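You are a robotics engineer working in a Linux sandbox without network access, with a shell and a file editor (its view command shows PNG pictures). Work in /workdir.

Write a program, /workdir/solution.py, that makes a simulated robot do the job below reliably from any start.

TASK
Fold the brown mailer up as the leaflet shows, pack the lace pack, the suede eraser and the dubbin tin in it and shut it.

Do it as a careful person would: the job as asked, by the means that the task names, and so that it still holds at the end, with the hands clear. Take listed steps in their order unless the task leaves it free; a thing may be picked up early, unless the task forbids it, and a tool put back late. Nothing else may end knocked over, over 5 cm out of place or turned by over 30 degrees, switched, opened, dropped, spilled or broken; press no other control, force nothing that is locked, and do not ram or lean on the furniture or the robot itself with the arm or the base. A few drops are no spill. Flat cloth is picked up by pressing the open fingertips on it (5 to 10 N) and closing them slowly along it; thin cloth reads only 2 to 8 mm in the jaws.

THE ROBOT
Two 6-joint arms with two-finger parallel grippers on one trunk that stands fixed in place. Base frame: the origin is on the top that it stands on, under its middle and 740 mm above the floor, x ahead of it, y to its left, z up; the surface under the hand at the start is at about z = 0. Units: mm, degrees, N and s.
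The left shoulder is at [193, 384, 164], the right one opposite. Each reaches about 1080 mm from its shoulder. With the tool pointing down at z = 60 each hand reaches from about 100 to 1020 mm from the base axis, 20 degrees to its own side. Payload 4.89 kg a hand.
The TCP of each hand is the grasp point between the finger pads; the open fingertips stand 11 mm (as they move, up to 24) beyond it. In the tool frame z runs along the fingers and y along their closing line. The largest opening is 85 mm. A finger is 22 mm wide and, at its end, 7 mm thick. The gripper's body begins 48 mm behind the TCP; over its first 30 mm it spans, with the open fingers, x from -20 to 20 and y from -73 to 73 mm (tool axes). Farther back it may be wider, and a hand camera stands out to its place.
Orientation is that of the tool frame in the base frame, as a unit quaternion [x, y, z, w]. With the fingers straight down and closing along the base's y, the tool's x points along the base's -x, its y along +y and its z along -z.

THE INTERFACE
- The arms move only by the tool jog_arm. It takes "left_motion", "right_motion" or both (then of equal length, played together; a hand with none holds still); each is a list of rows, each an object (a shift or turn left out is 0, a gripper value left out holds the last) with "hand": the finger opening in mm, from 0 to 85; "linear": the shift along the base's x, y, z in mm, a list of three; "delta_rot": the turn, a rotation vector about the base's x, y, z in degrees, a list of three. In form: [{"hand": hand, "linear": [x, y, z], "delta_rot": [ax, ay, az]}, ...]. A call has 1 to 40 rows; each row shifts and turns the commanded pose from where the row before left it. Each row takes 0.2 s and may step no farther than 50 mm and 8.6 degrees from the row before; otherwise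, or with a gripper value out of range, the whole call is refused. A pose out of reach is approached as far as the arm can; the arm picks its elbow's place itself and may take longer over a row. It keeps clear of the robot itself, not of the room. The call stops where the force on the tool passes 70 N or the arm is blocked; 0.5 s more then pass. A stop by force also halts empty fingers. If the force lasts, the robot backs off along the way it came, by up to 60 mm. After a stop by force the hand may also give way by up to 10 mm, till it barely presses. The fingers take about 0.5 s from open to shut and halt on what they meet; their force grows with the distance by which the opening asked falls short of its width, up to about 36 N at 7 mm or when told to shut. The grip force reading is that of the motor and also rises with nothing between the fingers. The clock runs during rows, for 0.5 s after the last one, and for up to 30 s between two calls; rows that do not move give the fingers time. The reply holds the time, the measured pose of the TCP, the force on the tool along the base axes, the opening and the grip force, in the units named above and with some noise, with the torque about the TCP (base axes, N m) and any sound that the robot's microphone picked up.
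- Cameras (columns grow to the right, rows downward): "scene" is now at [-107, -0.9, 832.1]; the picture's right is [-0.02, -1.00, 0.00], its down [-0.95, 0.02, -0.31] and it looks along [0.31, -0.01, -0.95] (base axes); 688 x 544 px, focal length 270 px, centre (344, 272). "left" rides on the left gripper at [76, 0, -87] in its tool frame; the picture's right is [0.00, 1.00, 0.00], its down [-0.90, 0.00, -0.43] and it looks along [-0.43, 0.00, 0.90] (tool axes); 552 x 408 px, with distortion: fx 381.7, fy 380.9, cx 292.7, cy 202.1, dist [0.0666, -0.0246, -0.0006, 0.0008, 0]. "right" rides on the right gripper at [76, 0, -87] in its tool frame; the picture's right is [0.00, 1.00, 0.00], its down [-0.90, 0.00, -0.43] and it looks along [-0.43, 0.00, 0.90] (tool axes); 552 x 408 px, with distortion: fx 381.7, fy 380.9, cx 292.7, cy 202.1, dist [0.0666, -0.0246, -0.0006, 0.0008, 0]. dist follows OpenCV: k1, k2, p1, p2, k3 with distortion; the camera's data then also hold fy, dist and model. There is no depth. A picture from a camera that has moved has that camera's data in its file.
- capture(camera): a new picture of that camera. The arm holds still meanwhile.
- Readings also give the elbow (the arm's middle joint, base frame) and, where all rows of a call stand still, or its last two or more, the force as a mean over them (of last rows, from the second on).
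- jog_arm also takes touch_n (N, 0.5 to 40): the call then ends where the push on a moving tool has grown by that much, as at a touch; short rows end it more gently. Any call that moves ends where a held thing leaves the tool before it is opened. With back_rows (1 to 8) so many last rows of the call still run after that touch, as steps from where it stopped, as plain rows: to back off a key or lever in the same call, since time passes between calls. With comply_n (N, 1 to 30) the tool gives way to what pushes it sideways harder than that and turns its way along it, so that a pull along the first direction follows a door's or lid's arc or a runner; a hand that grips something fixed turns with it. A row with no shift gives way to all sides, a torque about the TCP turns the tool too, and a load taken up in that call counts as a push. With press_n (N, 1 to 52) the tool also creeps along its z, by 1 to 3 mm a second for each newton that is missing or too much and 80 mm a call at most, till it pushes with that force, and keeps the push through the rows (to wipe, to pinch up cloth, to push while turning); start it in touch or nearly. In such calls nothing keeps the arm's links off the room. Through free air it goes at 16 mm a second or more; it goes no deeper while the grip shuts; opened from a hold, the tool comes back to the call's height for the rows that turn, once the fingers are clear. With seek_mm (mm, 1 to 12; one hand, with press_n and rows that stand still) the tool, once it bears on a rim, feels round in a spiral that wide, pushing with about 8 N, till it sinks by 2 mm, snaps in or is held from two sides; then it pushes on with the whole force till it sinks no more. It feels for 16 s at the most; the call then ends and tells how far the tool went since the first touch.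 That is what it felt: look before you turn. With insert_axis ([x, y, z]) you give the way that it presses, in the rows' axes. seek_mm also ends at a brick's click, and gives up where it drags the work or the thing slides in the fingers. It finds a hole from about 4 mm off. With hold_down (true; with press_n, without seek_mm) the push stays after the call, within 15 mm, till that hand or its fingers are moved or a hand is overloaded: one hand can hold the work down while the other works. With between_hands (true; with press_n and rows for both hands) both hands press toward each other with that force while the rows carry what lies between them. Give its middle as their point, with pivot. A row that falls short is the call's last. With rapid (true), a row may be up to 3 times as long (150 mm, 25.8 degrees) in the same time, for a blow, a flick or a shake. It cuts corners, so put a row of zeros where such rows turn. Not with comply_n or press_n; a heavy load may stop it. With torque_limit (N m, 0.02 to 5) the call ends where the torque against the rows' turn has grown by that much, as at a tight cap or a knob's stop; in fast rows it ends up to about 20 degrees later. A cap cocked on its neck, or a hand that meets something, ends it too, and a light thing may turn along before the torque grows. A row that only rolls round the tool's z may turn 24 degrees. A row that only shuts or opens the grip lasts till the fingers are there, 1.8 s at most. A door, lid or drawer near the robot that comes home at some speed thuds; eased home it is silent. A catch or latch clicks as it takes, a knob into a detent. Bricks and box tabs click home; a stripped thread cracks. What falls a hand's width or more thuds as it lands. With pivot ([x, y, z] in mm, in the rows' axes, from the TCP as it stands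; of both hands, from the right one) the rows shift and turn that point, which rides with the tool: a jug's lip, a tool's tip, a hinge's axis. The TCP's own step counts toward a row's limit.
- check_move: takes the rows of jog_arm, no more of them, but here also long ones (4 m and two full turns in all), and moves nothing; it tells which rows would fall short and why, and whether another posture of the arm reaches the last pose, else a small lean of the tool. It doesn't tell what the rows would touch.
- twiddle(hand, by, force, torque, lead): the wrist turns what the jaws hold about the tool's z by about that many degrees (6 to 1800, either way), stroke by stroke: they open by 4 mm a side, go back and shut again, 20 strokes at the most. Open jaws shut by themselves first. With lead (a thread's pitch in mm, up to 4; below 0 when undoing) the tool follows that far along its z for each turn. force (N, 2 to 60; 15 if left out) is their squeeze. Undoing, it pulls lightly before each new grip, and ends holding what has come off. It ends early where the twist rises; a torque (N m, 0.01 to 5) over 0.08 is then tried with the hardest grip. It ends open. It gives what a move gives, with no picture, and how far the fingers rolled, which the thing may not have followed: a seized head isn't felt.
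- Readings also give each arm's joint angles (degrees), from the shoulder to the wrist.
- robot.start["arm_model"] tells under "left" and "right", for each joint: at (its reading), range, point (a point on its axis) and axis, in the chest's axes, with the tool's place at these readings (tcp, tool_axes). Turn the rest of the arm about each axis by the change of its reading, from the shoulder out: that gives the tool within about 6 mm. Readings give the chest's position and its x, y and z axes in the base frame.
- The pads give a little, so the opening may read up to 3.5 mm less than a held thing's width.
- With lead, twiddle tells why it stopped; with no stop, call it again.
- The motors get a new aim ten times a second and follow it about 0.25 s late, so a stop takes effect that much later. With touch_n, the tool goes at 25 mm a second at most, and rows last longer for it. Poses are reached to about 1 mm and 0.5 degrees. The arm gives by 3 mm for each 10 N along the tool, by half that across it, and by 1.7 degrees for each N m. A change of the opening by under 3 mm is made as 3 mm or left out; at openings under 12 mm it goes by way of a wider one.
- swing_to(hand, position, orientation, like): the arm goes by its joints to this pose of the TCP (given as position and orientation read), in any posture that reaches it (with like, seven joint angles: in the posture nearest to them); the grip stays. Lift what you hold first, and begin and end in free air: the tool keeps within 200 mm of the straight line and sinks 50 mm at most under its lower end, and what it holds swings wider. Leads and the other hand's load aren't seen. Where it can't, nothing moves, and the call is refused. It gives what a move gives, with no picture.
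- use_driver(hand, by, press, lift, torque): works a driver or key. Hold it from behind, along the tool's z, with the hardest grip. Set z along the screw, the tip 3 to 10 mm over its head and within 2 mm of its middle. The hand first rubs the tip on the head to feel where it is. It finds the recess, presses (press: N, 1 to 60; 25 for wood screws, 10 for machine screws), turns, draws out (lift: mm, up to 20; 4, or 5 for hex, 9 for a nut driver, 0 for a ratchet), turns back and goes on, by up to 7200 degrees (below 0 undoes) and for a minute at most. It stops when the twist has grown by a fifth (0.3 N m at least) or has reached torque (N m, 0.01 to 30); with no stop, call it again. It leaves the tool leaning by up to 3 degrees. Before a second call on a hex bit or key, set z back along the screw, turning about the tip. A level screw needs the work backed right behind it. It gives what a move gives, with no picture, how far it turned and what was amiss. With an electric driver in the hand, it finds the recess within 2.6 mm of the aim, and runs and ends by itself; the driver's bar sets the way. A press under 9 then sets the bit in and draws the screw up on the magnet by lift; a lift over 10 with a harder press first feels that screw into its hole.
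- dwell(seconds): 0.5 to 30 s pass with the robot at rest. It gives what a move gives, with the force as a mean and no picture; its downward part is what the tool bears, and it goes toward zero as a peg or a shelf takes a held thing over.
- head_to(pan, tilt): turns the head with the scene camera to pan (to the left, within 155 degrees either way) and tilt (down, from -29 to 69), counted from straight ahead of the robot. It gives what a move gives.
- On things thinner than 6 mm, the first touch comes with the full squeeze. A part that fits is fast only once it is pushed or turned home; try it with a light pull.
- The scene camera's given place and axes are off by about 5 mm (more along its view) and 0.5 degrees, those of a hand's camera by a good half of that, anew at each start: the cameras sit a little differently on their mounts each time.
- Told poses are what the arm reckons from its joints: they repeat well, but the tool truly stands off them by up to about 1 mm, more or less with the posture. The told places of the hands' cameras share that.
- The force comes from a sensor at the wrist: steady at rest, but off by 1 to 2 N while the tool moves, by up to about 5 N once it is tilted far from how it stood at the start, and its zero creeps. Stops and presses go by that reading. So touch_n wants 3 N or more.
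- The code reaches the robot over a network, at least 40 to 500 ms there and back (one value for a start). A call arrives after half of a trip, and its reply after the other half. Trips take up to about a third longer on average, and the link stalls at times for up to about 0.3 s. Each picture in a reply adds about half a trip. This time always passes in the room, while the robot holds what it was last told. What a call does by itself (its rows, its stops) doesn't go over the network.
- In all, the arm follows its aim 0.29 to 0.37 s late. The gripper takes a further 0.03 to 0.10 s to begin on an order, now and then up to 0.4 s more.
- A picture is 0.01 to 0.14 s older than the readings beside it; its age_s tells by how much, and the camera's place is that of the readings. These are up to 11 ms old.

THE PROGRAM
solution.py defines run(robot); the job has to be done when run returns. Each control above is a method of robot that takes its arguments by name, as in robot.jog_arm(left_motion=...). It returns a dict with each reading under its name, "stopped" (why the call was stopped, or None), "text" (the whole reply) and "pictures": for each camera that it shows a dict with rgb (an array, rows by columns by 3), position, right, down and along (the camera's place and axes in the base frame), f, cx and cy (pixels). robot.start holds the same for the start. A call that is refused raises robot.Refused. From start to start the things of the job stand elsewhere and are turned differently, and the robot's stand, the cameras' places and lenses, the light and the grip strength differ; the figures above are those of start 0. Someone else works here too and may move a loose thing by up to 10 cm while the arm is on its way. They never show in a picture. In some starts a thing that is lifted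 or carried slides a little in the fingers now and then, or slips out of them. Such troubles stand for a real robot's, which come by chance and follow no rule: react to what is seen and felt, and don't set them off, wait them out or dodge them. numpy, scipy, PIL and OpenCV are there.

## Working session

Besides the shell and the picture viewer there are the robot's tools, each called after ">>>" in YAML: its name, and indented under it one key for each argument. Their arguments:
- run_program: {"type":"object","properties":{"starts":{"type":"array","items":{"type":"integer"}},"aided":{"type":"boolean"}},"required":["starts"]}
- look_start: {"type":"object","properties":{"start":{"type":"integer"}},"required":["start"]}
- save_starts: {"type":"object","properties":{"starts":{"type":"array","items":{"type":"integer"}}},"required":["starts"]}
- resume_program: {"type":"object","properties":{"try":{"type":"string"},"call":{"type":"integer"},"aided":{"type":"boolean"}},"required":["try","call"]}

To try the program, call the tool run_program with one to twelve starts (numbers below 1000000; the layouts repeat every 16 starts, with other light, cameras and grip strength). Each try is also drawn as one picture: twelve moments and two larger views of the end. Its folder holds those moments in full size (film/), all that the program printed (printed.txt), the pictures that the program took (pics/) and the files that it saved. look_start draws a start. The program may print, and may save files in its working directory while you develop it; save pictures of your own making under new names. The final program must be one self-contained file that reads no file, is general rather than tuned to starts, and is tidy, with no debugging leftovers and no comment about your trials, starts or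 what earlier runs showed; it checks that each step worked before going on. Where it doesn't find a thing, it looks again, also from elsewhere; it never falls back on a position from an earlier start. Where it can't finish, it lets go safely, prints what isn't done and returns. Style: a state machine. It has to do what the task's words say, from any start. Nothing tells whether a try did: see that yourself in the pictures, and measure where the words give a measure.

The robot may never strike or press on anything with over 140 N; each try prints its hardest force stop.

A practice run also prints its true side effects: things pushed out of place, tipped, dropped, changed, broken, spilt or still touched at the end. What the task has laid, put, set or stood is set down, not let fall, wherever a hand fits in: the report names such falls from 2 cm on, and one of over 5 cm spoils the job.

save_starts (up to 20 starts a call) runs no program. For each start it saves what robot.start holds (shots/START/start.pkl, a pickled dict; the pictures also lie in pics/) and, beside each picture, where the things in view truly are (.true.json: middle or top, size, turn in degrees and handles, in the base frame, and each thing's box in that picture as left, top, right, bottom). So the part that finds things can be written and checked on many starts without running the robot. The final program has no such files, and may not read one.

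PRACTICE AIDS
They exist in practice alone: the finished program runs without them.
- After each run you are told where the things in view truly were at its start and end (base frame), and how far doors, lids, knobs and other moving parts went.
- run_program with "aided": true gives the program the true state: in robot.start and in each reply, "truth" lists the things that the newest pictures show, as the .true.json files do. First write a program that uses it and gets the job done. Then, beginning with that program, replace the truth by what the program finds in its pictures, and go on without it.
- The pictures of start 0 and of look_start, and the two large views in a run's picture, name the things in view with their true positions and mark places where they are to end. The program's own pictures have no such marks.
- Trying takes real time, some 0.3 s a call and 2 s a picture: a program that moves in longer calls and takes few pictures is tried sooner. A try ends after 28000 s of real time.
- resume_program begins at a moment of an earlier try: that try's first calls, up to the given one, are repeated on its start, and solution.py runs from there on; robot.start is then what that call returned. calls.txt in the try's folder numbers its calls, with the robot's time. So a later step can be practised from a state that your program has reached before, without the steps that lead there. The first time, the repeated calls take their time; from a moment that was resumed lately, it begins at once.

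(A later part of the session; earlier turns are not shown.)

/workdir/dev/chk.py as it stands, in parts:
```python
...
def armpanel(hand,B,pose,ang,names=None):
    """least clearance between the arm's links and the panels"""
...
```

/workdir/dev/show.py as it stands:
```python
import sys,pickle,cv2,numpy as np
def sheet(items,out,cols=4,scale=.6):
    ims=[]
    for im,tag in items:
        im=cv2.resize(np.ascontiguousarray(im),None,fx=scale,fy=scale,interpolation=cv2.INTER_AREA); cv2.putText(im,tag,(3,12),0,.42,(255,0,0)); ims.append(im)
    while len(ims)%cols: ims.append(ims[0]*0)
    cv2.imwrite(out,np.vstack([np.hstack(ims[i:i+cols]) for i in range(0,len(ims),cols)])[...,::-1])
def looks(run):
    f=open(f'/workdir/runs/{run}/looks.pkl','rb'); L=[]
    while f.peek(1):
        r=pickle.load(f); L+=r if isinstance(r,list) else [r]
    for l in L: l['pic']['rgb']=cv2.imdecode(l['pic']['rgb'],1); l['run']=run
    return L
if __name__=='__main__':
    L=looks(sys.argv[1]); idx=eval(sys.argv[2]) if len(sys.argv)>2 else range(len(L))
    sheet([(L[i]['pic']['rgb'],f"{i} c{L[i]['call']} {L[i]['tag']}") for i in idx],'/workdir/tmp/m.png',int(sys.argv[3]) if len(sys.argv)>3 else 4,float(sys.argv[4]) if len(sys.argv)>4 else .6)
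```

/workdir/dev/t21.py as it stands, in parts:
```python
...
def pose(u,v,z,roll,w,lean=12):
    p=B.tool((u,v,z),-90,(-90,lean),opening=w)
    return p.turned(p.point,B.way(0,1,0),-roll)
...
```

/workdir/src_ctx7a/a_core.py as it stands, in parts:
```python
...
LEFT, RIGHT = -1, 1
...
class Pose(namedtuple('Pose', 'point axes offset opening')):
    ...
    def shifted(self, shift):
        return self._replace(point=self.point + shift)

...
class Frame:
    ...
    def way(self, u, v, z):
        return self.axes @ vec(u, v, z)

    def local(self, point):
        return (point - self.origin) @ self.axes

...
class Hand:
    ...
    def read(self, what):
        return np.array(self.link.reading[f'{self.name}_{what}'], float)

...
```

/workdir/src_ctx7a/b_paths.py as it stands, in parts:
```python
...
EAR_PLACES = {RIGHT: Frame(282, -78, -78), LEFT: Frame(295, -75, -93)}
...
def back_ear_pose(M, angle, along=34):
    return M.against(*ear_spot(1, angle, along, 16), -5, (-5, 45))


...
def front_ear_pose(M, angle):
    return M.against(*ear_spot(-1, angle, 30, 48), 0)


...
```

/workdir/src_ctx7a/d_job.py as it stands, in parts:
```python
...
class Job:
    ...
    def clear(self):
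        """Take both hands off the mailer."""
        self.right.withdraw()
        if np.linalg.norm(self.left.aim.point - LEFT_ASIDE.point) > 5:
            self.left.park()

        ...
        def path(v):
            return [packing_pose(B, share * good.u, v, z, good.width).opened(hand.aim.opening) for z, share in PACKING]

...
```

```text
    in box lace[-54.3   3.9]0/[-53.9   2.1  11. ] sued[54.   0.7]0/[53.9  7.3 11. ] dubb[0.3 3.7]82/[ 0.7  2.5 12. ]
[398] 913s fold the left wing: (317,-18,-82) e[2.3 1.1 0.1] ag0.93 LLW=90/89
[413] 951s fold the right wing: (319,-17,-82) e[1.9 0.8 0.3] ag0.90 RLW=90/89
[432] 994s fold the tuck flap: (320,-17,-82) e[1.3 1.2 0.4] ag1.00 L=-4/-6 TF=49/49
    lid z 74.8
[455] 1055s shut the lid: (320,-17,-82) e[0.1 0.8 0.1] ag1.00 L=82/92 TF=90/88

start 135: the program ran to its end; ended at 1118 s after 448 calls; force stops 2, the hardest at 70 N; side effects: none; picture: runs/056_start135/film.png
truly, at the start (base frame, mm): brown mailer middle [109.0, -130.0, 2.0], turned -95.0 degrees; lace pack middle [161.0, 284.0, 12.0], turned -90.0 degrees; suede eraser middle [105.0, 282.0, 12.0], turned -85.0 degrees; dubbin tin middle [37.0, 280.0, 13.0], turned -88.0 degrees; door lever middle [664.0, 661.0, 281.0], turned to -0.0 degrees (shut 0.0, open 40.0); brown mailer left lid wing middle [292.0, -41.0, 2.0], turned to 0.0 degrees (shut 90.0, open 0.0); mailer leaflet middle [600.0, -126.0, 133.0], turned -92.0 degrees; brown mailer left back ear middle [205.0, -30.0, 2.0], turned to 0.0 degrees (shut 90.0, open 0.0); orange t-shirt middle [351.0, 300.0, 30.0], its own corners (two of the hem, then the upper outer ends) [[274.0, 321.0, 2.0], [340.0, 271.0, 4.0], [339.0, 214.0, 1.0], [296.0, 389.0, 1.0]], the middle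 of its top edge [450.0, 275.0, 9.0], 18% lying open; brown mailer tuck flap middle [368.0, -152.0, 2.0], turned to -0.0 degrees (shut 90.0, open 0.0); brown mailer lid middle [285.0, -145.0, 2.0], turned to -0.0 degrees (shut 90.0, open 0.0); brown mailer left inner wall middle [127.0, 76.0, 2.0], turned to 0.0 degrees (shut 90.0, open 0.0); brown mailer left wall top middle [123.0, 36.0, 2.0], turned to 0.0 degrees (shut 90.0, open 0.0); brown mailer back wall middle [198.0, -137.0, 2.0], turned to -0.0 degrees (shut 90.0, open 0.0); brown mailer left outer wall middle [120.0, -4.0, 2.0], turned to -0.0 degrees (shut 90.0, open 0.0); brown mailer right lid wing middle [274.0, -249.0, 2.0], turned to 0.0 degrees (shut 90.0, open 0.0)
truly, at the end (base frame, mm): orange t-shirt middle [351.0, 300.0, 30.0], its own corners (two of the hem, then the upper outer ends) [[274.0, 321.0, 2.0], [340.0, 271.0, 4.0], [339.0, 214.0, 1.0], [296.0, 389.0, 1.0]], the middle of its top edge [450.0, 275.0, 9.0], 18% lying open; yellow t-shirt middle [317.0, -507.0, 30.0], its own corners (two of the hem, then the upper outer ends) [[283.0, -579.0, 2.0], [343.0, -523.0, 4.0], [399.0, -533.0, 1.0], [220.0, -545.0, 1.0]], the middle of its top edge [359.0, -414.0, 9.0], 18% lying open; brown mailer right wall top middle [326.0, -108.0, 76.0], turned to 91.2 degrees (shut 90.0, open 0.0); brown mailer lid middle [316.0, -23.0, 74.0], turned to 91.5 degrees (shut 90.0, open 0.0); brown mailer right outer wall middle [326.0, -111.0, 39.0], turned to 89.6 degrees (shut 90.0, open 0.0); brown mailer right lid wing middle [327.0, -99.0, 47.0], turned to 89.7 degrees (shut 90.0, open 0.0); brown mailer tuck flap middle [267.0, -29.0, 38.0], turned to 88.2 degrees (shut 90.0, open 0.0); brown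 mailer front wall middle [264.0, -29.0, 39.0], turned to 89.3 degrees (shut 90.0, open 0.0); folded blue t-shirt middle [571.0, -503.0, 31.0], turned -89.0 degrees; mailer leaflet middle [600.0, -126.0, 133.0], turned -92.0 degrees; goods tray middle [92.0, 282.0, 6.0], turned -88.0 degrees; folded teal t-shirt middle [579.0, -498.0, 10.0], turned -91.0 degrees
truly, parts that move: door lever turns from 0 (shut) to 40 (open) degrees: -0 at the start, -0 to -0 on the way, -0 at the end; brown mailer left lid wing turns from 90 (shut) to 0 (open) degrees: 0 at the start, 0 to 172 on the way, 89.5 at the end; brown mailer left back ear turns from 90 (shut) to 0 (open) degrees: 0 at the start, -31.1 to 90 on the way, 89.5 at the end; brown mailer tuck flap turns from 90 (shut) to 0 (open) degrees: -0 at the start, -0.4 to 118.8 on the way, 88.2 at the end; brown mailer lid turns from 90 (shut) to 0 (open) degrees: -0 at the start, -15.7 to 91.5 on the way, 91.5 at the end; brown mailer left inner wall turns from 90 (shut) to 0 (open) degrees: 0 at the start, -0.1 to 101.9 on the way, 91 at the end; brown mailer left wall top turns from 90 (shut) to 0 (open) degrees: 0 at the start, 0 to 94.2 on the way, 88.5 at the end; brown mailer back wall turns from 90 (shut) to 0 (open) degrees: -0 at the start, -0 to 150.1 on the way, 91 at the end
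W=42/42
[103] 268s fold the back wall: (207,-109,-85) e[-0.8  0.8 -0.2] ag0.97 BW=83/82 LBE=-14/-13 RBE=-14/-13
[113] 292s move the mailer out: (273,-81,-73) e[-0.8  0.7 -0.6] ag0.96
[134] 348s raise the front wall: (276,-82,-74) e[ 0.2  0.7 -0.7] ag0.97 FW=21/24
[154] 395s fold the front wall: (277,-77,-74) e[-0.3  0.  -0.5] ag0.98 FW=87/86 LFE=-18/-18 RFE=-17/-18
[176] 455s fold the right ears in: (294,-75,-94) e[-0.4  0.4 -0.7] ag0.97 BW=74/74 RBE=65/63 RFE=97/90
[195] 509s fold the left ears in: (294,-75,-93) e[-0.6  1.3 -0.3] ag0.90 BW=78/78 LBE=66/63 LFE=104/90
[204] 536s start the left wall: (294,-76,-93) e[-0.7  0.3 -0.3] ag0.92 BW=70/70 LOW=25
  [214] stop: stopped in row 4 (left hand): the held thing left the tool; the comman
  [218] heard: click
[233] 608s lock the left wall: (289,-75,-94) e[-0.1  1.6 -0.8] ag0.99
[249] 651s tuck the right back ear in: (291,9,-86) e[-0.   1.1 -0.5] ag0.98 RBE=85
[260] 680s start the right wall: (290,9,-86) e[ 0.4  1.5 -1.1] ag0.95 ROW=22
  [270] heard: click
  [270] stop: stopped in row 4 (right hand): the held thing left the tool; the comma
[290] 752s lock the right wall: (291,10,-86) e[ 0.6  0.6 -0.3] ag0.96 RWT=88/92
[301] 775s set the box ready: (315,-20,-82) e[ 0.2  0.6 -0.5] ag0.97
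    [310] lace pack [160.6 284.5] -> [159.7 283.9] -91 ag1.00 [-0.1  1.3]
    [317] overhang [-0.1 -0.7] ag1.00 (array([-0.2, -0.7,  3. ]), 0)
[326] 827s pack the lace pack: (315,-21,-82) e[ 0.   0.5 -0.5] ag0.97
    in box lace[-52.8   2.8]-0/[-51.6   2.8  11. ]
    [334] suede eraser [105.2 275.4] -> [104.8 274.1] -85 ag0.88 [-7.8  0.8]
    [341] overhang [-1.3  2.8] ag0.82 (array([-0.3,  7.1,  2. ]), 0)
[350] 875s pack the suede eraser: (315,-20,-82) e[-0.1  0.5 -0.5] ag0.99
    in box lace[-53.1   2.2]-0/[-51.5   2.9  11. ] sued[52.2 -1.8]-1/[52.8  6.2 11. ]
    [358] dubbin tin [ 36.2 280.6] -> [ 35.2 280.1] -90 ag1.00 [0.1 0.8]
    [365] overhang [-0.4 -1.7] ag0.97 (array([-0.2,  0.1,  2. ]), 0)
[374] 921s pack the dubbin tin: (315,-21,-82) e[ 0.2  0.4 -0.5] ag0.98
    in box lace[-55.5   2.3]-1/[-53.8   1.9  11. ] sued[53.5 -2.1]-0/[53.8  6.8 11. ] dubb[0.9 2.9]82/[ 0.9  3.7 12. ]
[389] 963s fold the left wing: (316,-21,-83) e[ 0.6  0.6 -0. ] ag0.92 LLW=90/90
[404] 1003s fold the right wing: (316,-21,-83) e[ 0.7  0.8 -0.4] ag0.94 RLW=91/90
[424] 1050s fold the tuck flap: (316,-22,-84) e[-0.2  0.7 -0.8] ag0.98 L=-4/-6 TF=49/49
    lid z 74.3
[447] 1114s shut the lid: (315,-23,-84) e[-0.8  0.5 -0.9] ag0.90 L=82/92 TF=90/88

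start 138: the program ran to its end; ended at 1317 s after 488 calls; force stops 1, the hardest at 70 N; side effects: none; picture: runs/056_start138/film.png
truly, at the start (base frame, mm): brown mailer middle [101.0, -147.0, 2.0], turned -99.0 degrees; lace pack middle [164.0, 253.0, 12.0], turned -97.0 degrees; brown mailer inside top [105.0, -148.0, 3.0], turned -99.0 degrees; suede eraser middle [109.0, 258.0, 12.0], turned -92.0 degrees; dubbin tin middle [41.0, 264.0, 13.0], turned -95.0 degrees; door lever middle [664.0, 661.0, 281.0], turned to -0.0 degrees (shut 0.0, open 40.0); mailer leaflet middle [597.0, -6.0, 133.0], turned -84.0 degrees; orange t-shirt middle [351.0, 300.0, 30.0], its own corners (two of the hem, then the upper outer ends) [[274.0, 321.0, 2.0], [340.0, 271.0, 4.0], [339.0, 214.0, 1.0], [296.0, 389.0, 1.0]], the middle of its top edge [450.0, 275.0, 9.0], 18% lying open; brown mailer left lid wing middle [291.0, -73.0, 2.0], turned to 0.0 degrees (shut 90.0, open 0.0); brown mailer left back ear middle [205.0, -55.0, 2.0], turned to 0.0 degrees (shut 90.0, open 0.0); brown mailer tuck flap middle [358.0, -189.0, 2.0], turned to -0.0 degrees (shut 90.0, open 0.0); brown mailer left inner wall middle [134.0, 57.0, 2.0], turned to 0.0 degrees (shut 90.0, open 0.0); brown mailer lid middle [275.0, -176.0, 2.0], turned to -0.0 degrees (shut 90.0, open 0.0); brown mailer left wall top middle [128.0, 17.0, 2.0], turned to 0.0 degrees (shut 90.0, open 0.0); brown mailer left outer wall middle [121.0, -23.0, 2.0], turned to -0.0 degrees (shut 90.0, open 0.0); brown mailer back wall middle [189.0, -162.0, 2.0], turned to -0.0 degrees (shut 90.0, open 0.0)
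truly, at the end (base frame, mm): orange t-shirt middle [351.0, 300.0, 30.0], its own corners (two of the hem, then the upper outer ends) [[274.0, 321.0, 2.0], [340.0, 271.0, 4.0], [339.0, 214.0, 1.0], [296.0, 389.0, 1.0]], the middle of its top edge [450.0, 275.0, 9.0], 18% lying open; brown mailer left wall top middle [309.0, 66.0, 77.0], turned to 88.9 degrees (shut 90.0, open 0.0); brown mailer left inner wall middle [309.0, 63.0, 40.0], turned to 90.6 degrees (shut 90.0, open 0.0); yellow t-shirt middle [317.0, -507.0, 30.0], its own corners (two of the hem, then the upper outer ends) [[283.0, -579.0, 2.0], [343.0, -523.0, 4.0], [399.0, -533.0, 1.0], [220.0, -545.0, 1.0]], the middle of its top edge [359.0, -414.0, 9.0], 18% lying open; brown mailer right wall top middle [333.0, -102.0, 77.0], turned to 89.5 degrees (shut 90.0, open 0.0); brown mailer lid middle [321.0, -18.0, 74.0], turned to 91.5 degrees (shut 90.0, open 0.0); brown mailer right outer wall middle [334.0, -105.0, 39.0], turned to 89.6 degrees (shut 90.0, open 0.0); brown mailer right lid wing middle [335.0, -94.0, 47.0], turned to 90.1 degrees (shut 90.0, open 0.0); brown mailer right inner wall middle [333.0, -98.0, 40.0], turned to 89.9 degrees (shut 90.0, open 0.0); brown mailer tuck flap middle [273.0, -25.0, 38.0], turned to 88.2 degrees (shut 90.0, open 0.0); brown mailer front wall middle [270.0, -25.0, 39.0], turned to 89.3 degrees (shut 90.0, open 0.0); folded blue t-shirt middle [571.0, -503.0, 31.0], turned -89.0 degrees; goods tray middle [98.0, 259.0, 6.0], turned -95.0 degrees; folded teal t-shirt middle [579.0, -498.0, 10.0], turned -91.0 degrees; mailer leaflet middle [597.0, -6.0, 133.0], turned -84.0 degrees
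truly, parts that move: door lever turns from 0 (shut) to 40 (open) degrees: -0 at the start, -0 to -0 on the way, -0 at the end; brown mailer left lid wing turns from 90 (shut) to 0 (open) degrees: 0 at the start, 0 to 172 on the way, 90.1 at the end; brown mailer left back ear turns from 90 (shut) to 0 (open) degrees: 0 at the start, -35.3 to 90 on the way, 89.5 at the end; brown mailer tuck flap turns from 90 (shut) to 0 (open) degrees: -0 at the start, -0.7 to 119.6 on the way, 88.2 at the end; brown mailer left inner wall turns from 90 (shut) to 0 (open) degrees: 0 at the start, -0.1 to 109.6 on the way, 90.6 at the end; brown mailer lid turns from 90 (shut) to 0 (open) degrees: -0 at the start, -16.2 to 91.5 on the way, 91.5 at the end; brown mailer left wall top turns from 90 (shut) to 0 (open) degrees: 0 at the start, 0 to 92.8 on the way, 88.9 at the end; brown mailer left outer wall turns from 90 (shut) to 0 (open) degrees: -0 at the start, -0.2 to 90.3 on the way, 89.6 at the end
 the mailer out: (275,-82,-72) e[ 0.9 -0.6  0. ] ag0.95
[135] 379s raise the front wall: (277,-82,-73) e[ 1.4 -0.9  0.4] ag0.96
[157] 439s raise the front wall: (280,-83,-73) e[ 1.4 -0.5  0.5] ag0.90 FW=1/26
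[179] 501s raise the front wall: (282,-83,-74) e[ 1.3 -0.2  0.4] ag0.92 FW=35/33
[198] 549s fold the front wall: (284,-78,-73) e[ 0.6 -0.9  0.6] ag0.96 FW=89/88 LFE=15/-22 RFE=-22/-22
[219] 612s fold the right ears in: (296,-74,-93) e[ 0.7 -0.4  0. ] ag0.90 BW=79/79 RBE=64/62 RFE=109/90
[238] 669s fold the left ears in: (296,-75,-93) e[ 1.3 -0.9  0.2] ag0.95 LBE=66/64 LFE=110/91
[248] 698s start the left wall: (296,-76,-93) e[ 1.4 -0.8  0.1] ag0.95 BW=72/72 LOW=24
  [257] stop: stopped in row 4 (left hand): the held thing left the tool; the comman
  [266] heard: click
[276] 772s lock the left wall: (292,-75,-93) e[2.4 0.5 0.2] ag0.97
[292] 818s tuck the right back ear in: (292,9,-85) e[ 2.4  0.3 -0.2] ag0.97 RBE=86
[303] 850s start the right wall: (292,10,-85) e[ 2.2  0.3 -0.1] ag0.96 ROW=21
  [313] stop: stopped in row 4 (right hand): the held thing left the tool; the comma
  [322] heard: click
[334] 929s lock the right wall: (293,11,-85) e[ 1.4 -0.4 -0.1] ag0.98
[344] 953s set the box ready: (317,-20,-82) e[ 1.7 -0.8  0.1] ag0.97
    [352] lace pack [165.8 253.7] -> [165.2 253.6] -97 ag1.00 [ 0.8 -1.1]
    [359] overhang [1.1 0.3] ag1.00 (array([ 0.5, -0.3,  3. ]), 0)
[368] 1006s pack the lace pack: (317,-20,-82) e[ 1.9 -0.8  0.2] ag0.95
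    in box lace[-52.    4.1]-2/[-50.9   3.4  11. ]
    [376] suede eraser [109.1 250.4] -> [109.1 250.5] -92 ag0.88 [-7.5 -0.4]
    [383] overhang [0.2 4.3] ag0.79 (array([-0.4,  8.3,  2. ]), 0)
[392] 1058s pack the suede eraser: (317,-20,-82) e[ 1.9 -0.8  0.2] ag0.96
    in box lace[-51.9   3.2]-1/[-50.9   3.4  11. ] sued[54.8 -1.3]1/[53.5  5.6 11. ]
    [400] dubbin tin [ 42.9 263.6] -> [ 42.4 265.1] -90 ag0.99 [ 1.1 -0.4]
    [407] overhang [ 1.3 -0.4] ag1.00 (array([0.5, 0.1, 2. ]), 0)
[416] 1109s pack the dubbin tin: (317,-20,-82) e[ 1.9 -0.9  0.2] ag0.95
    in box lace[-53.3   3.5]2/[-54.1   2.8  11. ] sued[54.5 -1.3]0/[53.4  5.6 11. ] dubb[1.1 2.7]82/[ 0.4  2.1 12. ]
[430] 1152s fold the left wing: (319,-19,-82) e[ 1.7 -1.   0.1] ag0.97 LLW=91/90
[445] 1194s fold the right wing: (320,-18,-82) e[ 1.2 -0.3  0.2] ag0.96 RLW=92/90
[464] 1243s fold the tuck flap: (322,-18,-81) e[ 0.9 -1.  -0.3] ag0.99 L=-5/-6 TF=49/49
    lid z 74.6
[487] 1313s shut the lid: (322,-18,-81) e[ 1.  -0.5  0.5] ag1.00 L=83/92 TF=89/88

start 130: the program ran to its end; ended at 1248 s after 502 calls; force stops 2, the hardest at 70 N; side effects: none; picture: runs/056_start130/film.png
truly, at the start (base frame, mm): brown mailer middle [153.0, -85.0, 2.0], turned -69.0 degrees; lace pack middle [188.0, 237.0, 12.0], turned -96.0 degrees; brown mailer inside top [157.0, -83.0, 3.0], turned -69.0 degrees; suede eraser middle [132.0, 241.0, 12.0], turned -91.0 degrees; door lever middle [664.0, 661.0, 281.0], turned to -0.0 degrees (shut 0.0, open 40.0); mailer leaflet middle [582.0, -55.0, 133.0], turned -81.0 degrees; brown mailer tuck flap middle [396.0, 8.0, 2.0], turned to -0.0 degrees (shut 90.0, open 0.0); brown mailer lid middle [318.0, -22.0, 2.0], turned to -0.0 degrees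 (shut 90.0, open 0.0); brown mailer left lid wing middle [280.0, 75.0, 2.0], turned to 0.0 degrees (shut 90.0, open 0.0); orange t-shirt middle [351.0, 300.0, 30.0], its own corners (two of the hem, then the upper outer ends) [[274.0, 321.0, 2.0], [340.0, 271.0, 4.0], [339.0, 214.0, 1.0], [296.0, 389.0, 1.0]], the middle of its top edge [450.0, 275.0, 9.0], 18% lying open; brown mailer right lid wing middle [354.0, -120.0, 2.0], turned to 0.0 degrees (shut 90.0, open 0.0); door middle [664.0, 950.0, 259.0], turned to 0.0 degrees (shut 0.0, open 100.0); brown mailer back wall middle [236.0, -53.0, 2.0], turned to -0.0 degrees (shut 90.0, open 0.0); brown mailer left back ear middle [197.0, 47.0, 2.0], turned to 0.0 degrees (shut 90.0, open 0.0); brown mailer right back ear middle [273.0, -154.0, 2.0], turned to 0.0 degrees (shut 90.0, open 0.0)
truly, at the end (base frame, mm): orange t-shirt middle [352.0, 300.0, 30.0], its own corners (two of the hem, then the upper outer ends) [[274.0, 321.0, 2.0], [340.0, 270.0, 4.0], [344.0, 210.0, 1.0], [296.0, 389.0, 1.0]], the middle of its top edge [450.0, 275.0, 9.0], 18% lying open; brown mailer left wall top middle [306.0, 67.0, 76.0], turned to 94.1 degrees (shut 90.0, open 0.0); brown mailer left outer wall middle [306.0, 70.0, 39.0], turned to 89.7 degrees (shut 90.0, open 0.0); yellow t-shirt middle [317.0, -507.0, 30.0], its own corners (two of the hem, then the upper outer ends) [[283.0, -579.0, 2.0], [343.0, -523.0, 4.0], [399.0, -533.0, 1.0], [220.0, -545.0, 1.0]], the middle of its top edge [359.0, -414.0, 9.0], 18% lying open; brown mailer left inner wall middle [307.0, 63.0, 39.0], turned to 85.3 degrees (shut 90.0, open 0.0); brown mailer right wall top middle [330.0, -102.0, 77.0], turned to 90.8 degrees (shut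 90.0, open 0.0); brown mailer lid middle [318.0, -17.0, 74.0], turned to 91.5 degrees (shut 90.0, open 0.0); brown mailer right outer wall middle [331.0, -105.0, 39.0], turned to 89.6 degrees (shut 90.0, open 0.0); brown mailer right lid wing middle [332.0, -93.0, 47.0], turned to 90.2 degrees (shut 90.0, open 0.0); goods tray middle [121.0, 243.0, 6.0], turned -94.0 degrees; brown mailer tuck flap middle [270.0, -24.0, 38.0], turned to 88.2 degrees (shut 90.0, open 0.0); brown mailer front wall middle [267.0, -25.0, 39.0], turned to 89.3 degrees (shut 90.0, open 0.0); folded blue t-shirt middle [571.0, -503.0, 31.0], turned -89.0 degrees; folded teal t-shirt middle [579.0, -498.0, 10.0], turned -91.0 degrees; mailer leaflet middle [582.0, -55.0, 133.0], turned -81.0 degrees
truly, parts that move: door lever turns from 0 (shut) to 40 (open) degrees: -0 at the start, -0 to -0 on the way, -0 at the end; brown mailer tuck flap turns from 90 (shut) to 0 (open) degrees: -0 at the start, -0.5 to 118.9 on the way, 88.2 at the end; brown mailer lid turns from 90 (shut) to 0 (open) degrees: -0 at the start, -16.5 to 91.5 on the way, 91.5 at the end; brown mailer left lid wing turns from 90 (shut) to 0 (open) degrees: 0 at the start, -0.1 to 172 on the way, 89.6 at the end; brown mailer right lid wing turns from 90 (shut) to 0 (open) degrees: 0 at the start, -0.1 to 172 on the way, 90.2 at the end; door turns from 0 (shut) to 100 (open) degrees: 0 at the start, 0 to 0 on the way, 0 at the end; brown mailer back wall turns from 90 (shut) to 0 (open) degrees: -0 at the start, -0 to 150 on the way, 91 at the end; brown mailer left back ear turns from 90 (shut) to 0 (open) degrees: 0 at the start, -31 to 90 on the way, 89.5 at the end
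25
[180] 463s raise the front wall: (279,-85,-73) e[-0.9 -0.3 -0.3] ag0.94 FW=31/31
[199] 508s fold the front wall: (281,-79,-73) e[-0.4 -0.5  0. ] ag0.97 FW=86/86 LFE=-17/-17 RFE=-16/-17
[221] 568s fold the right ears in: (295,-76,-93) e[ 0.  -0.5 -0. ] ag0.94 RBE=65/63 RFE=98/90
[241] 622s fold the left ears in: (295,-75,-93) e[-0.1 -0.6  0.1] ag0.95 BW=76/75 LBE=68/64 LFE=108/90
[253] 652s start the left wall: (300,-64,-94) e[-0.6 -0.4  0.3] ag0.92 BW=69/69 LOW=8 RFE=98/82 ROW=8 RWT=3
[262] 679s start the left wall: (294,-75,-93) e[-0.5 -0.7  0.2] ag0.90 LOW=24
  [268] stop: stopped in row 14 (left hand): the held thing left the tool; the comma
  [276] heard: click
[290] 749s lock the left wall: (288,-74,-93) e[-0.3 -0.6  0.1] ag0.97 LWT=88/92
[306] 791s tuck the right back ear in: (291,11,-85) e[ 1.  -0.4 -0. ] ag0.97 RBE=85/85
[317] 821s start the right wall: (290,10,-85) e[ 0.2  0.3 -0.3] ag0.96 ROW=21
  [324] stop: stopped in row 14 (right hand): the held thing left the tool; the comm
  [331] heard: click
  [331] stop: stopped in row 4 (right hand): the held thing left the tool; the comma
[348] 892s lock the right wall: (290,10,-85) e[-0.6 -1.  -0. ] ag0.99
[358] 914s set the box ready: (316,-21,-82) e[-0.5 -0.5  0.1] ag0.98
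    [366] lace pack [188.9 237.3] -> [188.6 237. ] -96 ag1.00 [-0.9 -0.7]
    [373] overhang [ 0.7 -2.2] ag1.00 (array([-0.,  1., -2.]), 1)
[382] 962s pack the lace pack: (317,-20,-82) e[ 0.2 -0.2  0.4] ag0.97
    in box lace[-53.3   3.1]1/[-52.1   4.4  11. ]
    [390] suede eraser [132.6 232.9] -> [132.5 232.1] -91 ag0.88 [-9.9  0.4]
    [397] overhang [0.5 3.3] ag0.82 (array([0.5, 9.9, 2. ]), 0)
[406] 1008s pack the suede eraser: (317,-20,-82) e[-0.1 -0.3  0.3] ag0.97
    in box lace[-53.5   2.6]1/[-52.1   4.6  11. ] sued[53.7 -0.5]-1/[52.4  7.6 11. ]
    [414] dubbin tin [ 65.1 244.6] -> [ 64.8 245.1] -90 ag0.97 [-0.9  0.2]
    [421] overhang [ 0.8 -2.5] ag1.00 (array([0. , 0.1, 2. ]), 0)
[430] 1054s pack the dubbin tin: (317,-20,-82) e[ 0.  -0.2  0.3] ag0.98
    in box lace[-54.5   2.8]0/[-54.1   4.9  11. ] sued[55.  -0.8]1/[53.4  7.3 11. ] dubb[1.7 3.5]82/[ 1.5  4.8 12. ]
[444] 1095s fold the left wing: (318,-18,-82) e[ 0.7 -1.3 -0.1] ag0.99 LIW=90/85 LLW=91/90
[459] 1134s fold the right wing: (318,-18,-82) e[ 0.5 -0.8  0.2] ag0.97 RLW=92/90
[478] 1180s fold the tuck flap: (318,-17,-82) e[-0.3 -0.4  0.4] ag0.99 L=-4/-6 TF=48/49
    lid z 74.4
[501] 1244s shut the lid: (317,-18,-82) e[-0.9 -1.1  0.2] ag1.00 L=82/92 TF=90/88
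```

```bash
cd /workdir; for d in runs/056*; do echo "== $d $(stat -c '%y' $d/solution.py | cut -c9-19)"; awk '/raise the front wall/{exit} {print}' $d/printed.txt | grep -v 'held thing' | cut -c1-150; awk '/raise the front wall/{f=1} f' $d/printed.txt | grep -E 'stop:|^[a-zA-Z]' | grep -v 'held thing' | cut -c1-150; done
```

```text
== runs/056_start130 25 01:24:53
[14] 27s find the mailer: (152,-86,-69) e[-0.8 -0.6 -0.1] ag0.89
    mount [-0.98, 0.79, 0.05, 0.1, -0.11, -0.01]
  [33] stop: stopped in row 1 (right hand): the force on the tool passed its limit 
[38] 88s lift the lid off the table: (152,-85,-70) e[-0.9 -1.   0.5] ag0.88
  [55] stop: stopped in row 2 (right hand): the force on the tool passed its limit 
[60] 147s lift the lid off the table: (153,-85,-70) e[-0.1 -1.7 -0. ] ag0.85 BW=42/41
[67] 168s make room round the mailer: (209,-102,-66) e[-0.3 -0.5 -0.2] ag0.93 BW=37/37
[74] 185s make room round the mailer: (211,-111,-66) e[-0.4 -1.   0.2] ag0.96
[87] 220s make room round the mailer: (217,-118,-84) e[-1.  -0.2 -0.1] ag0.92
[107] 273s fold the back wall: (218,-114,-85) e[-0.  -0.2  0.3] ag0.94 BW=83/82 LBE=-14/-13 RBE=-14/-13
[117] 297s move the mailer out: (273,-83,-72) e[ 0.1 -0.4  0.5] ag0.95
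== runs/056_start131 25 01:24:57
[15] 28s find the mailer: (163,-84,-58) e[ 0.7  0.1 -0.2] ag0.87
    mount [-0.99, 4.26, -0.44, 0.15, -0.05, -0.03]
  [35] stop: stopped in row 1 (right hand): the force on the tool passed its limit 
[40] 87s lift the lid off the table: (165,-84,-59) e[0.6 0.2 0.7] ag0.84 BW=38/38
[49] 107s make room round the mailer: (208,-101,-56) e[ 0.5  0.7 -0.2] ag0.92 BW=35/35
[56] 124s make room round the mailer: (210,-111,-56) e[0.8 0.8 0.1] ag0.93
[68] 157s make room round the mailer: (216,-121,-83) e[0.7 0.6 0.4] ag0.91
[89] 209s fold the back wall: (216,-117,-84) e[1.5 0.8 0.3] ag0.91 BW=82/82 LBE=-12/-12 RBE=-12/-12
[99] 231s move the mailer out: (274,-82,-72) e[1.6 0.5 0.2] ag0.90
== runs/056_start135 25 01:24:58
[13] 26s find the mailer: (108,-129,-95) e[-1.4  0.7 -0.4] ag0.84
    mount [-0.56, 1.96, 0.11, 0.13, 0.14, 0.0]
  [29] stop: stopped in row 1 (right hand): the force on the tool passed its limit 
[35] 85s lift the lid off the table: (107,-128,-96) e[-2.3  0.6 -1. ] ag0.76 BW=18/18
[42] 108s make room round the mailer: (197,-113,-96) e[-4.9  1.8 -1. ] ag0.88
[49] 126s make room round the mailer: (207,-115,-96) e[-4.1  0.5 -0.7] ag0.88
[64] 163s make room round the mailer: (207,-113,-84) e[-4.4  0.8 -0.1] ag0.91
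  [78] stop: stopped in row 1 (right hand): the force on the tool passed its limit 
[83] 215s raise the lid: (207,-113,-85) e[-1.1  0.6 -0.6] ag0.90 BW=42/42
[103] 268s fold the back wall: (207,-109,-85) e[-0.8  0.8 -0.2] ag0.97 BW=83/82 LBE=-14/-13 RBE=-14/-13
[113] 292s move the mailer out: (273,-81,-73) e[-0.8  0.7 -0.6] ag0.96
== runs/056_start137 25 01:25:20
[15] 27s find the mailer: (149,-105,-107) e[-0.5  1.1  0.4] ag0.95
    mount [2.1, 4.13, -2.64, -0.31, 0.08, 0.02]
  [33] stop: stopped in row 1 (right hand): the force on the tool passed its limit 
[38] 84s lift the lid off the table: (149,-104,-107) e[-1.1  1.1 -0.5] ag0.92 BW=28/29
[45] 103s make room round the mailer: (199,-110,-107) e[-0.5  0.8 -0.3] ag0.91
[52] 120s make room round the mailer: (209,-113,-107) e[-0.   1.2 -0. ] ag0.94
[66] 158s make room round the mailer: (213,-108,-85) e[-0.7  0.8  0.1] ag0.94
  [83] stop: stopped in row 1 (right hand): the force on the tool passed its limit 
[88] 210s raise the lid: (214,-108,-86) e[-0.3  1.  -0.5] ag0.91 BW=44/43
[108] 262s fold the back wall: (215,-105,-86) e[-0.3  0.3 -0.1] ag0.89 BW=84/83 LBE=-14/-13 RBE=-13/-13
[118] 284s move the mailer out: (273,-82,-72) e[0.4 1.  0. ] ag0.93
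== runs/056_start138 25 01:25:24
[13] 28s find the mailer: (101,-148,-99) e[ 0.4 -1.2 -0.1] ag0.82
    mount [-1.42, 0.86, -0.95, 0.3, 0.15, 0.05]
  [29] stop: stopped in row 1 (right hand): the force on the tool passed its limit 
[34] 90s lift the lid off the table: (102,-148,-100) e[-0.2 -0.6  0.2] ag0.73 BW=22/22
[42] 115s make room round the mailer: (192,-120,-102) e[ 0.5 -0.6  0.6] ag0.94
[50] 135s make room round the mailer: (207,-116,-103) e[ 0.3 -0.7  0.2] ag0.94
[65] 178s make room round the mailer: (211,-113,-85) e[ 0.3 -0.7  0.2] ag0.95
[85] 240s raise the lid: (211,-111,-86) e[ 0.8 -0.   0.5] ag0.91 BW=44/44
[105] 297s fold the back wall: (211,-107,-86) e[ 1.1 -0.7 -0.1] ag0.96 BW=85/84 LBE=-16/-15 RBE=-16/-15
[115] 322s move the mailer out: (275,-82,-72) e[ 0.9 -0.6  0. ] ag0.95
== runs/056_start140 25 01:25:17
[15] 27s find the mailer: (169,-9,-122) e[-0.5  0.9  0. ] ag0.89
    mount [2.15, -3.02, 5.9, 0.08, 0.02, 0.11]
  [32] stop: stopped in row 2 (right hand): the force on the tool passed its limit 
[37] 80s lift the lid off the table: (170,-8,-123) e[-1.1  1.4 -0. ] ag0.85 BW=24/24
[45] 104s make room round the mailer: (212,-95,-117) e[-3.9  3.1 -0.8] ag0.90
[52] 121s make room round the mailer: (212,-110,-116) e[-4.1  2.3 -0.8] ag0.92 BW=21/22
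[67] 162s make room round the mailer: (216,-105,-85) e[-3.3  1.1 -0.1] ag0.91
[74] 179s make room round the mailer: (212,-112,-85) e[-3.4  1.1 -0.7] ag0.90
  [90] stop: stopped in row 1 (right hand): the force on the tool passed its limit 
[95] 231s raise the lid: (212,-112,-85) e[ 0.   0.4 -0.2] ag0.88 BW=42/42
[115] 282s fold the back wall: (212,-109,-86) e[-0.1  0.5  0. ] ag0.95 BW=83/82 LBE=-12/-12 RBE=-12/-12
[125] 305s move the mailer out: (273,-81,-72) e[-0.2  0.5 -0.5] ag0.94
== runs/056_start142 25 01:25:23
[16] 26s find the mailer: (147,-129,-128) e[ 0.5 -1.2  0.4] ag0.90
    mount [-1.28, -0.53, -0.5, 0.12, 0.08, -0.08]
[38] 81s lift the lid off the table: (149,-127,-129) e[-2.4  2.5  0.3] ag0.85 BW=24/24
[45] 100s make room round the mailer: (197,-119,-131) e[-1.6  1.2 -0.1] ag0.91 BW=21/21
[52] 117s make room round the mailer: (206,-116,-132) e[-0.9  1.   0.3] ag0.93
[69] 161s make room round the mailer: (213,-107,-86) e[-0.2 -0.3  0.2] ag0.91
[88] 215s raise the lid: (211,-106,-86) e[ 0.4 -1.1 -0.3] ag0.90 BW=44/42
[108] 265s fold the back wall: (212,-102,-87) e[1.  0.4 0.1] ag0.92 BW=82/81 LBE=-13/-12 RBE=-12/-12
[118] 287s move the mailer out: (275,-82,-72) e[ 1.2 -0.3  0.2] ag0.89
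== runs/056_start143 25 01:24:53
[15] 29s find the mailer: (165,-77,-104) e[ 0.3 -0.6 -0.3] ag0.94
    mount [-0.61, -1.61, -1.55, -0.0, -0.13, -0.0]
[36] 94s lift the lid off the table: (164,-74,-105) e[-0.1 -0.  -0.3] ag0.95 BW=29/30
[43] 114s make room round the mailer: (210,-105,-102) e[-0.2 -0.9 -0.3] ag0.92 BW=26/27
[50] 132s make room round the mailer: (211,-111,-102) e[ 0.2 -0.1  0.2] ag0.93
[65] 172s make room round the mailer: (215,-107,-85) e[-0.2 -0.4 -0.2] ag0.95
  [80] stop: stopped in row 1 (right hand): the force on the tool passed its limit 
[85] 226s raise the lid: (215,-107,-85) e[-0.1 -0.2  0.5] ag0.88 BW=43/43
[105] 280s fold the back wall: (216,-102,-86) e[ 1.  -0.5 -0. ] ag0.96 BW=83/83 LBE=-13/-13 RBE=-13/-13
[115] 304s move the mailer out: (272,-85,-72) e[ 0.5 -0.7  0.2] ag0.95
lock the left wall: the tab did not click
```

```bash
cd /workdir; cat > tmp/s1.py <<'E'
import sys; sys.path.insert(0,'/workdir/dev')
from show import *
items=[]
for run,calls in (('056_start140',(147,208,291,322)),('056_start142',(160,220,305,335)),('056_start130',(241,253,262,348))):
    for l in looks(run):
        if l['call'] in calls: items.append((l['pic']['rgb'],f"{run[-3:]} c{l['call']} {l['tag']}"))
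sheet(items,'/workdir/tmp/m.png',4,.75)
E
python3 tmp/s1.py
```

```text
(no output)
```

View /workdir/tmp/m.png

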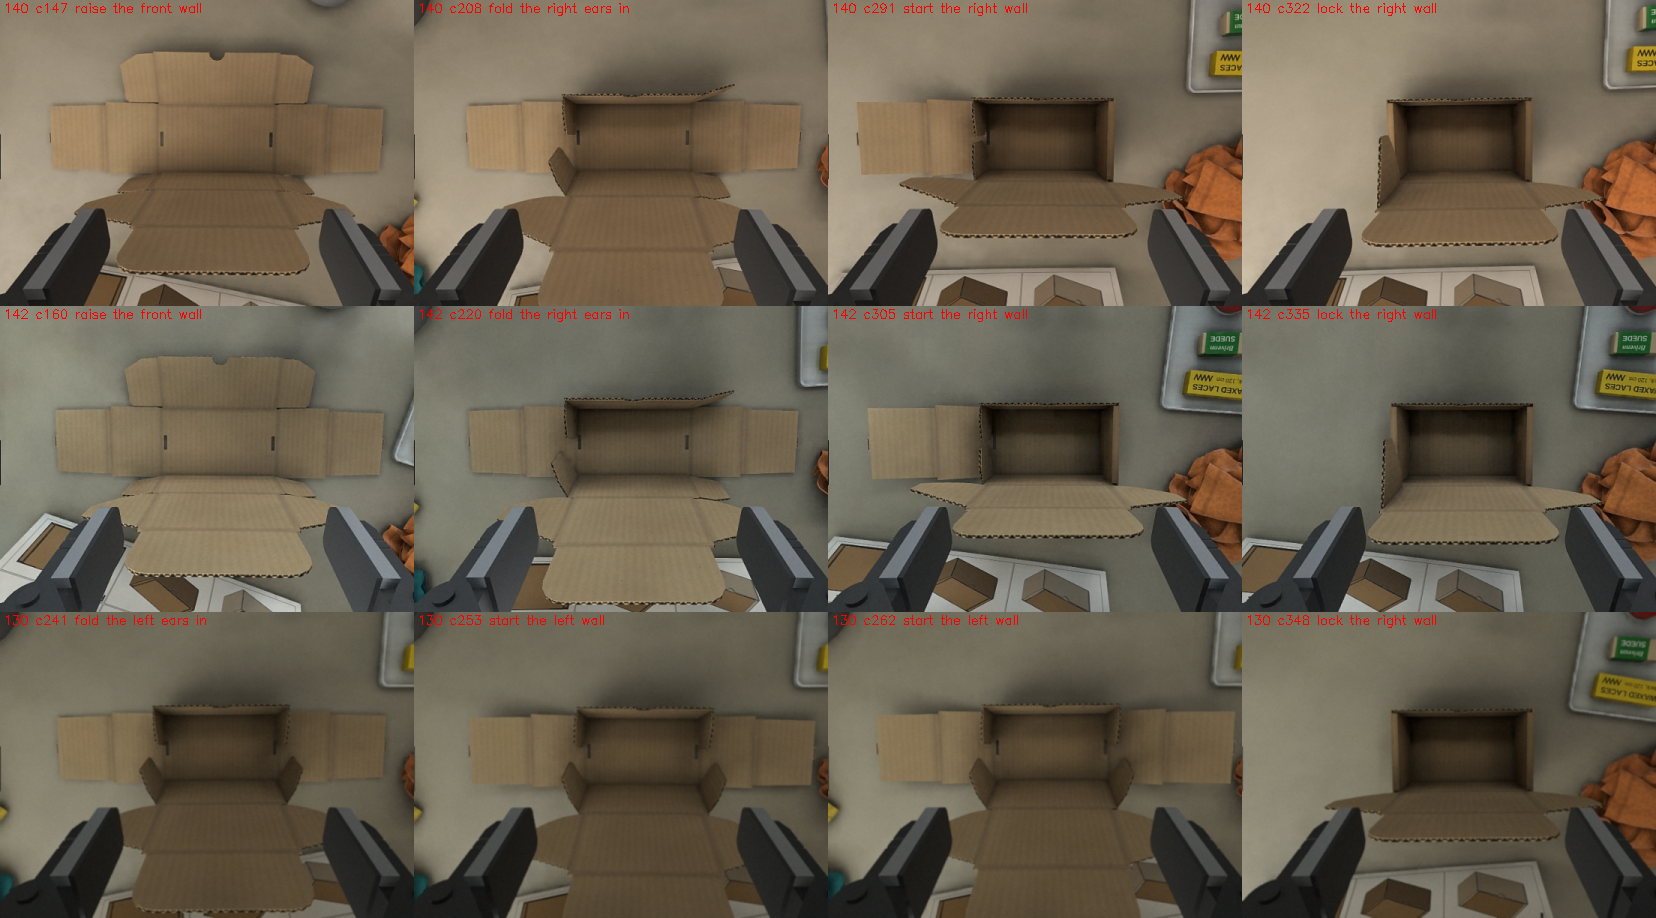

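```bash
cd /workdir; cat > tmp/c1.py <<'E'
exec(open('/workdir/dev/chk.py').read())
B=EAR_PLACES[RIGHT]
def wing(pose,ang,names=('RW',)):
    c=geo.clear(B.local(pose.tcp),B.axes.T@pose.axes,pose.opening,ang)
    return [x for x in c if x[1] in names]
for BW in (72,78,84):
    ang=dict(B=BW,F=90,LBE=-13,LFE=-18,RFE=-18,RBE=-13)
    start = back_ear_pose(B, -22, 38).shifted(B.way(0, 9, 0))
    print(BW,'down',[wing(start.shifted(B.way(70,0,50+z)),ang)[0][::2] for z in (150,100,50,0)])
    print(BW,'in',[wing(start.shifted(s*B.way(70,0,50)),ang)[0][::2] for s in (.75,.5,.25,0)])
    print(BW,'swing',[(a,*wing(back_ear_pose(B,a),ang)[0][::2]) for a in (-20,0,20,40,60,90,110,135)])
    print(BW,'out',[wing(back_ear_pose(B,40).shifted(B.way(50,-10,40)*min(s,1)+max(s-1,0)*50*Z),ang)[0][::2] for s in (.3,.6,1,2,3,4)])
    print(BW,'front',[(a,*wing(front_ear_pose(B,a),ang)[0][::2]) for a in (-45,40,75,90,110,168)])
    for a in (0,20,40): print('   arm',armpanel('right',B,back_ear_pose(B,a),ang,('RW',)))
E
python3 tmp/c1.py
```

```text
72 down [(85.1, 'fin'), (49.0, 'fin'), (35.4, 'fin'), (54.2, 'fin')]
72 in [(44.5, 'link'), (38.4, 'link'), (26.7, 'lamp'), (8.9, 'lamp')]
72 swing [(-20, 8.2, 'lamp'), (0, 21.2, 'lamp'), (20, 31.1, 'lamp'), (40, 35.6, 'palm'), (60, 33.5, 'palm'), (90, 23.7, 'link'), (110, 16.7, 'link'), (135, 6.4, 'link')]
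72 out [(40.3, 'palm'), (48.0, 'link'), (59.6, 'link'), (52.5, 'fin'), (65.1, 'fin'), (89.9, 'fin')]
72 front [(-45, 106.5, 'link'), (40, 68.6, 'link'), (75, 52.6, 'link'), (90, 48.1, 'link'), (110, 45.2, 'link'), (168, 60.8, 'link')]
   arm (26, 'lamp-RW')
   arm (35, 'lamp-RW')
   arm (43, 'lamp-RW')
78 down [(81.3, 'fin'), (45.5, 'fin'), (34.6, 'fin'), (55.9, 'fin')]
78 in [(45.4, 'link'), (39.8, 'link'), (25.3, 'lamp'), (7.8, 'lamp')]
78 swing [(-20, 6.0, 'lamp'), (0, 13.0, 'lamp'), (20, 20.1, 'lamp'), (40, 27.9, 'lamp'), (60, 32.8, 'palm'), (90, 24.2, 'palm'), (110, 16.2, 'link'), (135, 7.0, 'link')]
78 out [(40.6, 'palm'), (45.9, 'link'), (54.1, 'link'), (42.2, 'fin'), (51.4, 'fin'), (78.2, 'fin')]
78 front [(-45, 95.3, 'link'), (40, 56.2, 'link'), (75, 39.8, 'link'), (90, 35.3, 'link'), (110, 32.2, 'link'), (168, 48.3, 'link')]
   arm (17, 'lamp-RW')
   arm (25, 'lamp-RW')
   arm (32, 'lamp-RW')
84 down [(80.3, 'fin'), (45.6, 'fin'), (37.0, 'fin'), (56.2, 'link')]
84 in [(45.7, 'link'), (40.3, 'link'), (24.2, 'lamp'), (6.7, 'lamp')]
84 swing [(-20, 5.0, 'lamp'), (0, 11.6, 'lamp'), (20, 14.0, 'lamp'), (40, 16.9, 'lamp'), (60, 23.1, 'lamp'), (90, 22.0, 'palm'), (110, 14.5, 'palm'), (135, 4.3, 'palm')]
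84 out [(31.5, 'lamp'), (43.1, 'link'), (49.8, 'link'), (33.0, 'fin'), (38.3, 'fin'), (68.9, 'fin')]
84 front [(-45, 83.0, 'link'), (40, 43.3, 'link'), (75, 26.6, 'link'), (90, 22.0, 'link'), (110, 18.9, 'link'), (168, 35.2, 'link')]
   arm (13, 'lamp-RW')
   arm (18, 'lamp-RW')
   arm (22, 'lamp-RW')
```

```bash
cd /workdir; cat > tmp/s2.py <<'E'
import sys; sys.path.insert(0,'/workdir/dev')
from show import *
for run in ('056_start140','056_start142','056_start137','053_start118'):
    out=[]
    for l in looks(run)[3:19]:
        t=l['seen'].get('right lid wing')
        out.append(f"{l['call']}:{t['now'] if t else None}@{t['call'] if t else ''}")
    print(run,*out)
E
python3 tmp/s2.py
```

```text
056_start140 8:0.0@8 15:0.0@13 37:0.0@37 45:0.0@40 52:0.0@40 67:-0.0@65 74:-0.0@65 95:-0.0@95 115:-0.0@115 125:-0.0@125 147:-0.0@147 167:-0.0@167 186:-0.0@186 208:12.1@208 226:12.1@226 236:12.1@236
056_start142 9:0.0@9 16:0.0@14 38:0.0@26 45:0.0@26 52:0.0@26 69:0.0@69 88:-0.0@88 108:-0.0@108 118:-0.0@118 140:-0.0@140 160:-0.0@160 179:-0.0@179 198:-0.0@198 220:10.3@220 239:10.3@239 249:10.3@249
056_start137 8:0.0@8 15:0.0@15 38:0.0@38 45:0.0@45 52:0.0@52 66:0.0@66 88:0.0@88 108:0.0@108 118:0.0@118 138:0.0@138 158:0.0@158 177:0.0@177 198:0.0@198 217:0.0@217 226:0.0@226 254:0.0@254
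053_start118 9:0.0@9 14:0.0@12 35:0.0@35 42:0.0@42 49:0.0@49 64:0.0@64 71:0.0@71 91:0.0@91 111:0.0@111 121:0.0@121 143:-0.0@143 162:-0.0@162 185:-0.0@185 203:-0.0@203 212:-0.0@212 240:-0.0@240
```

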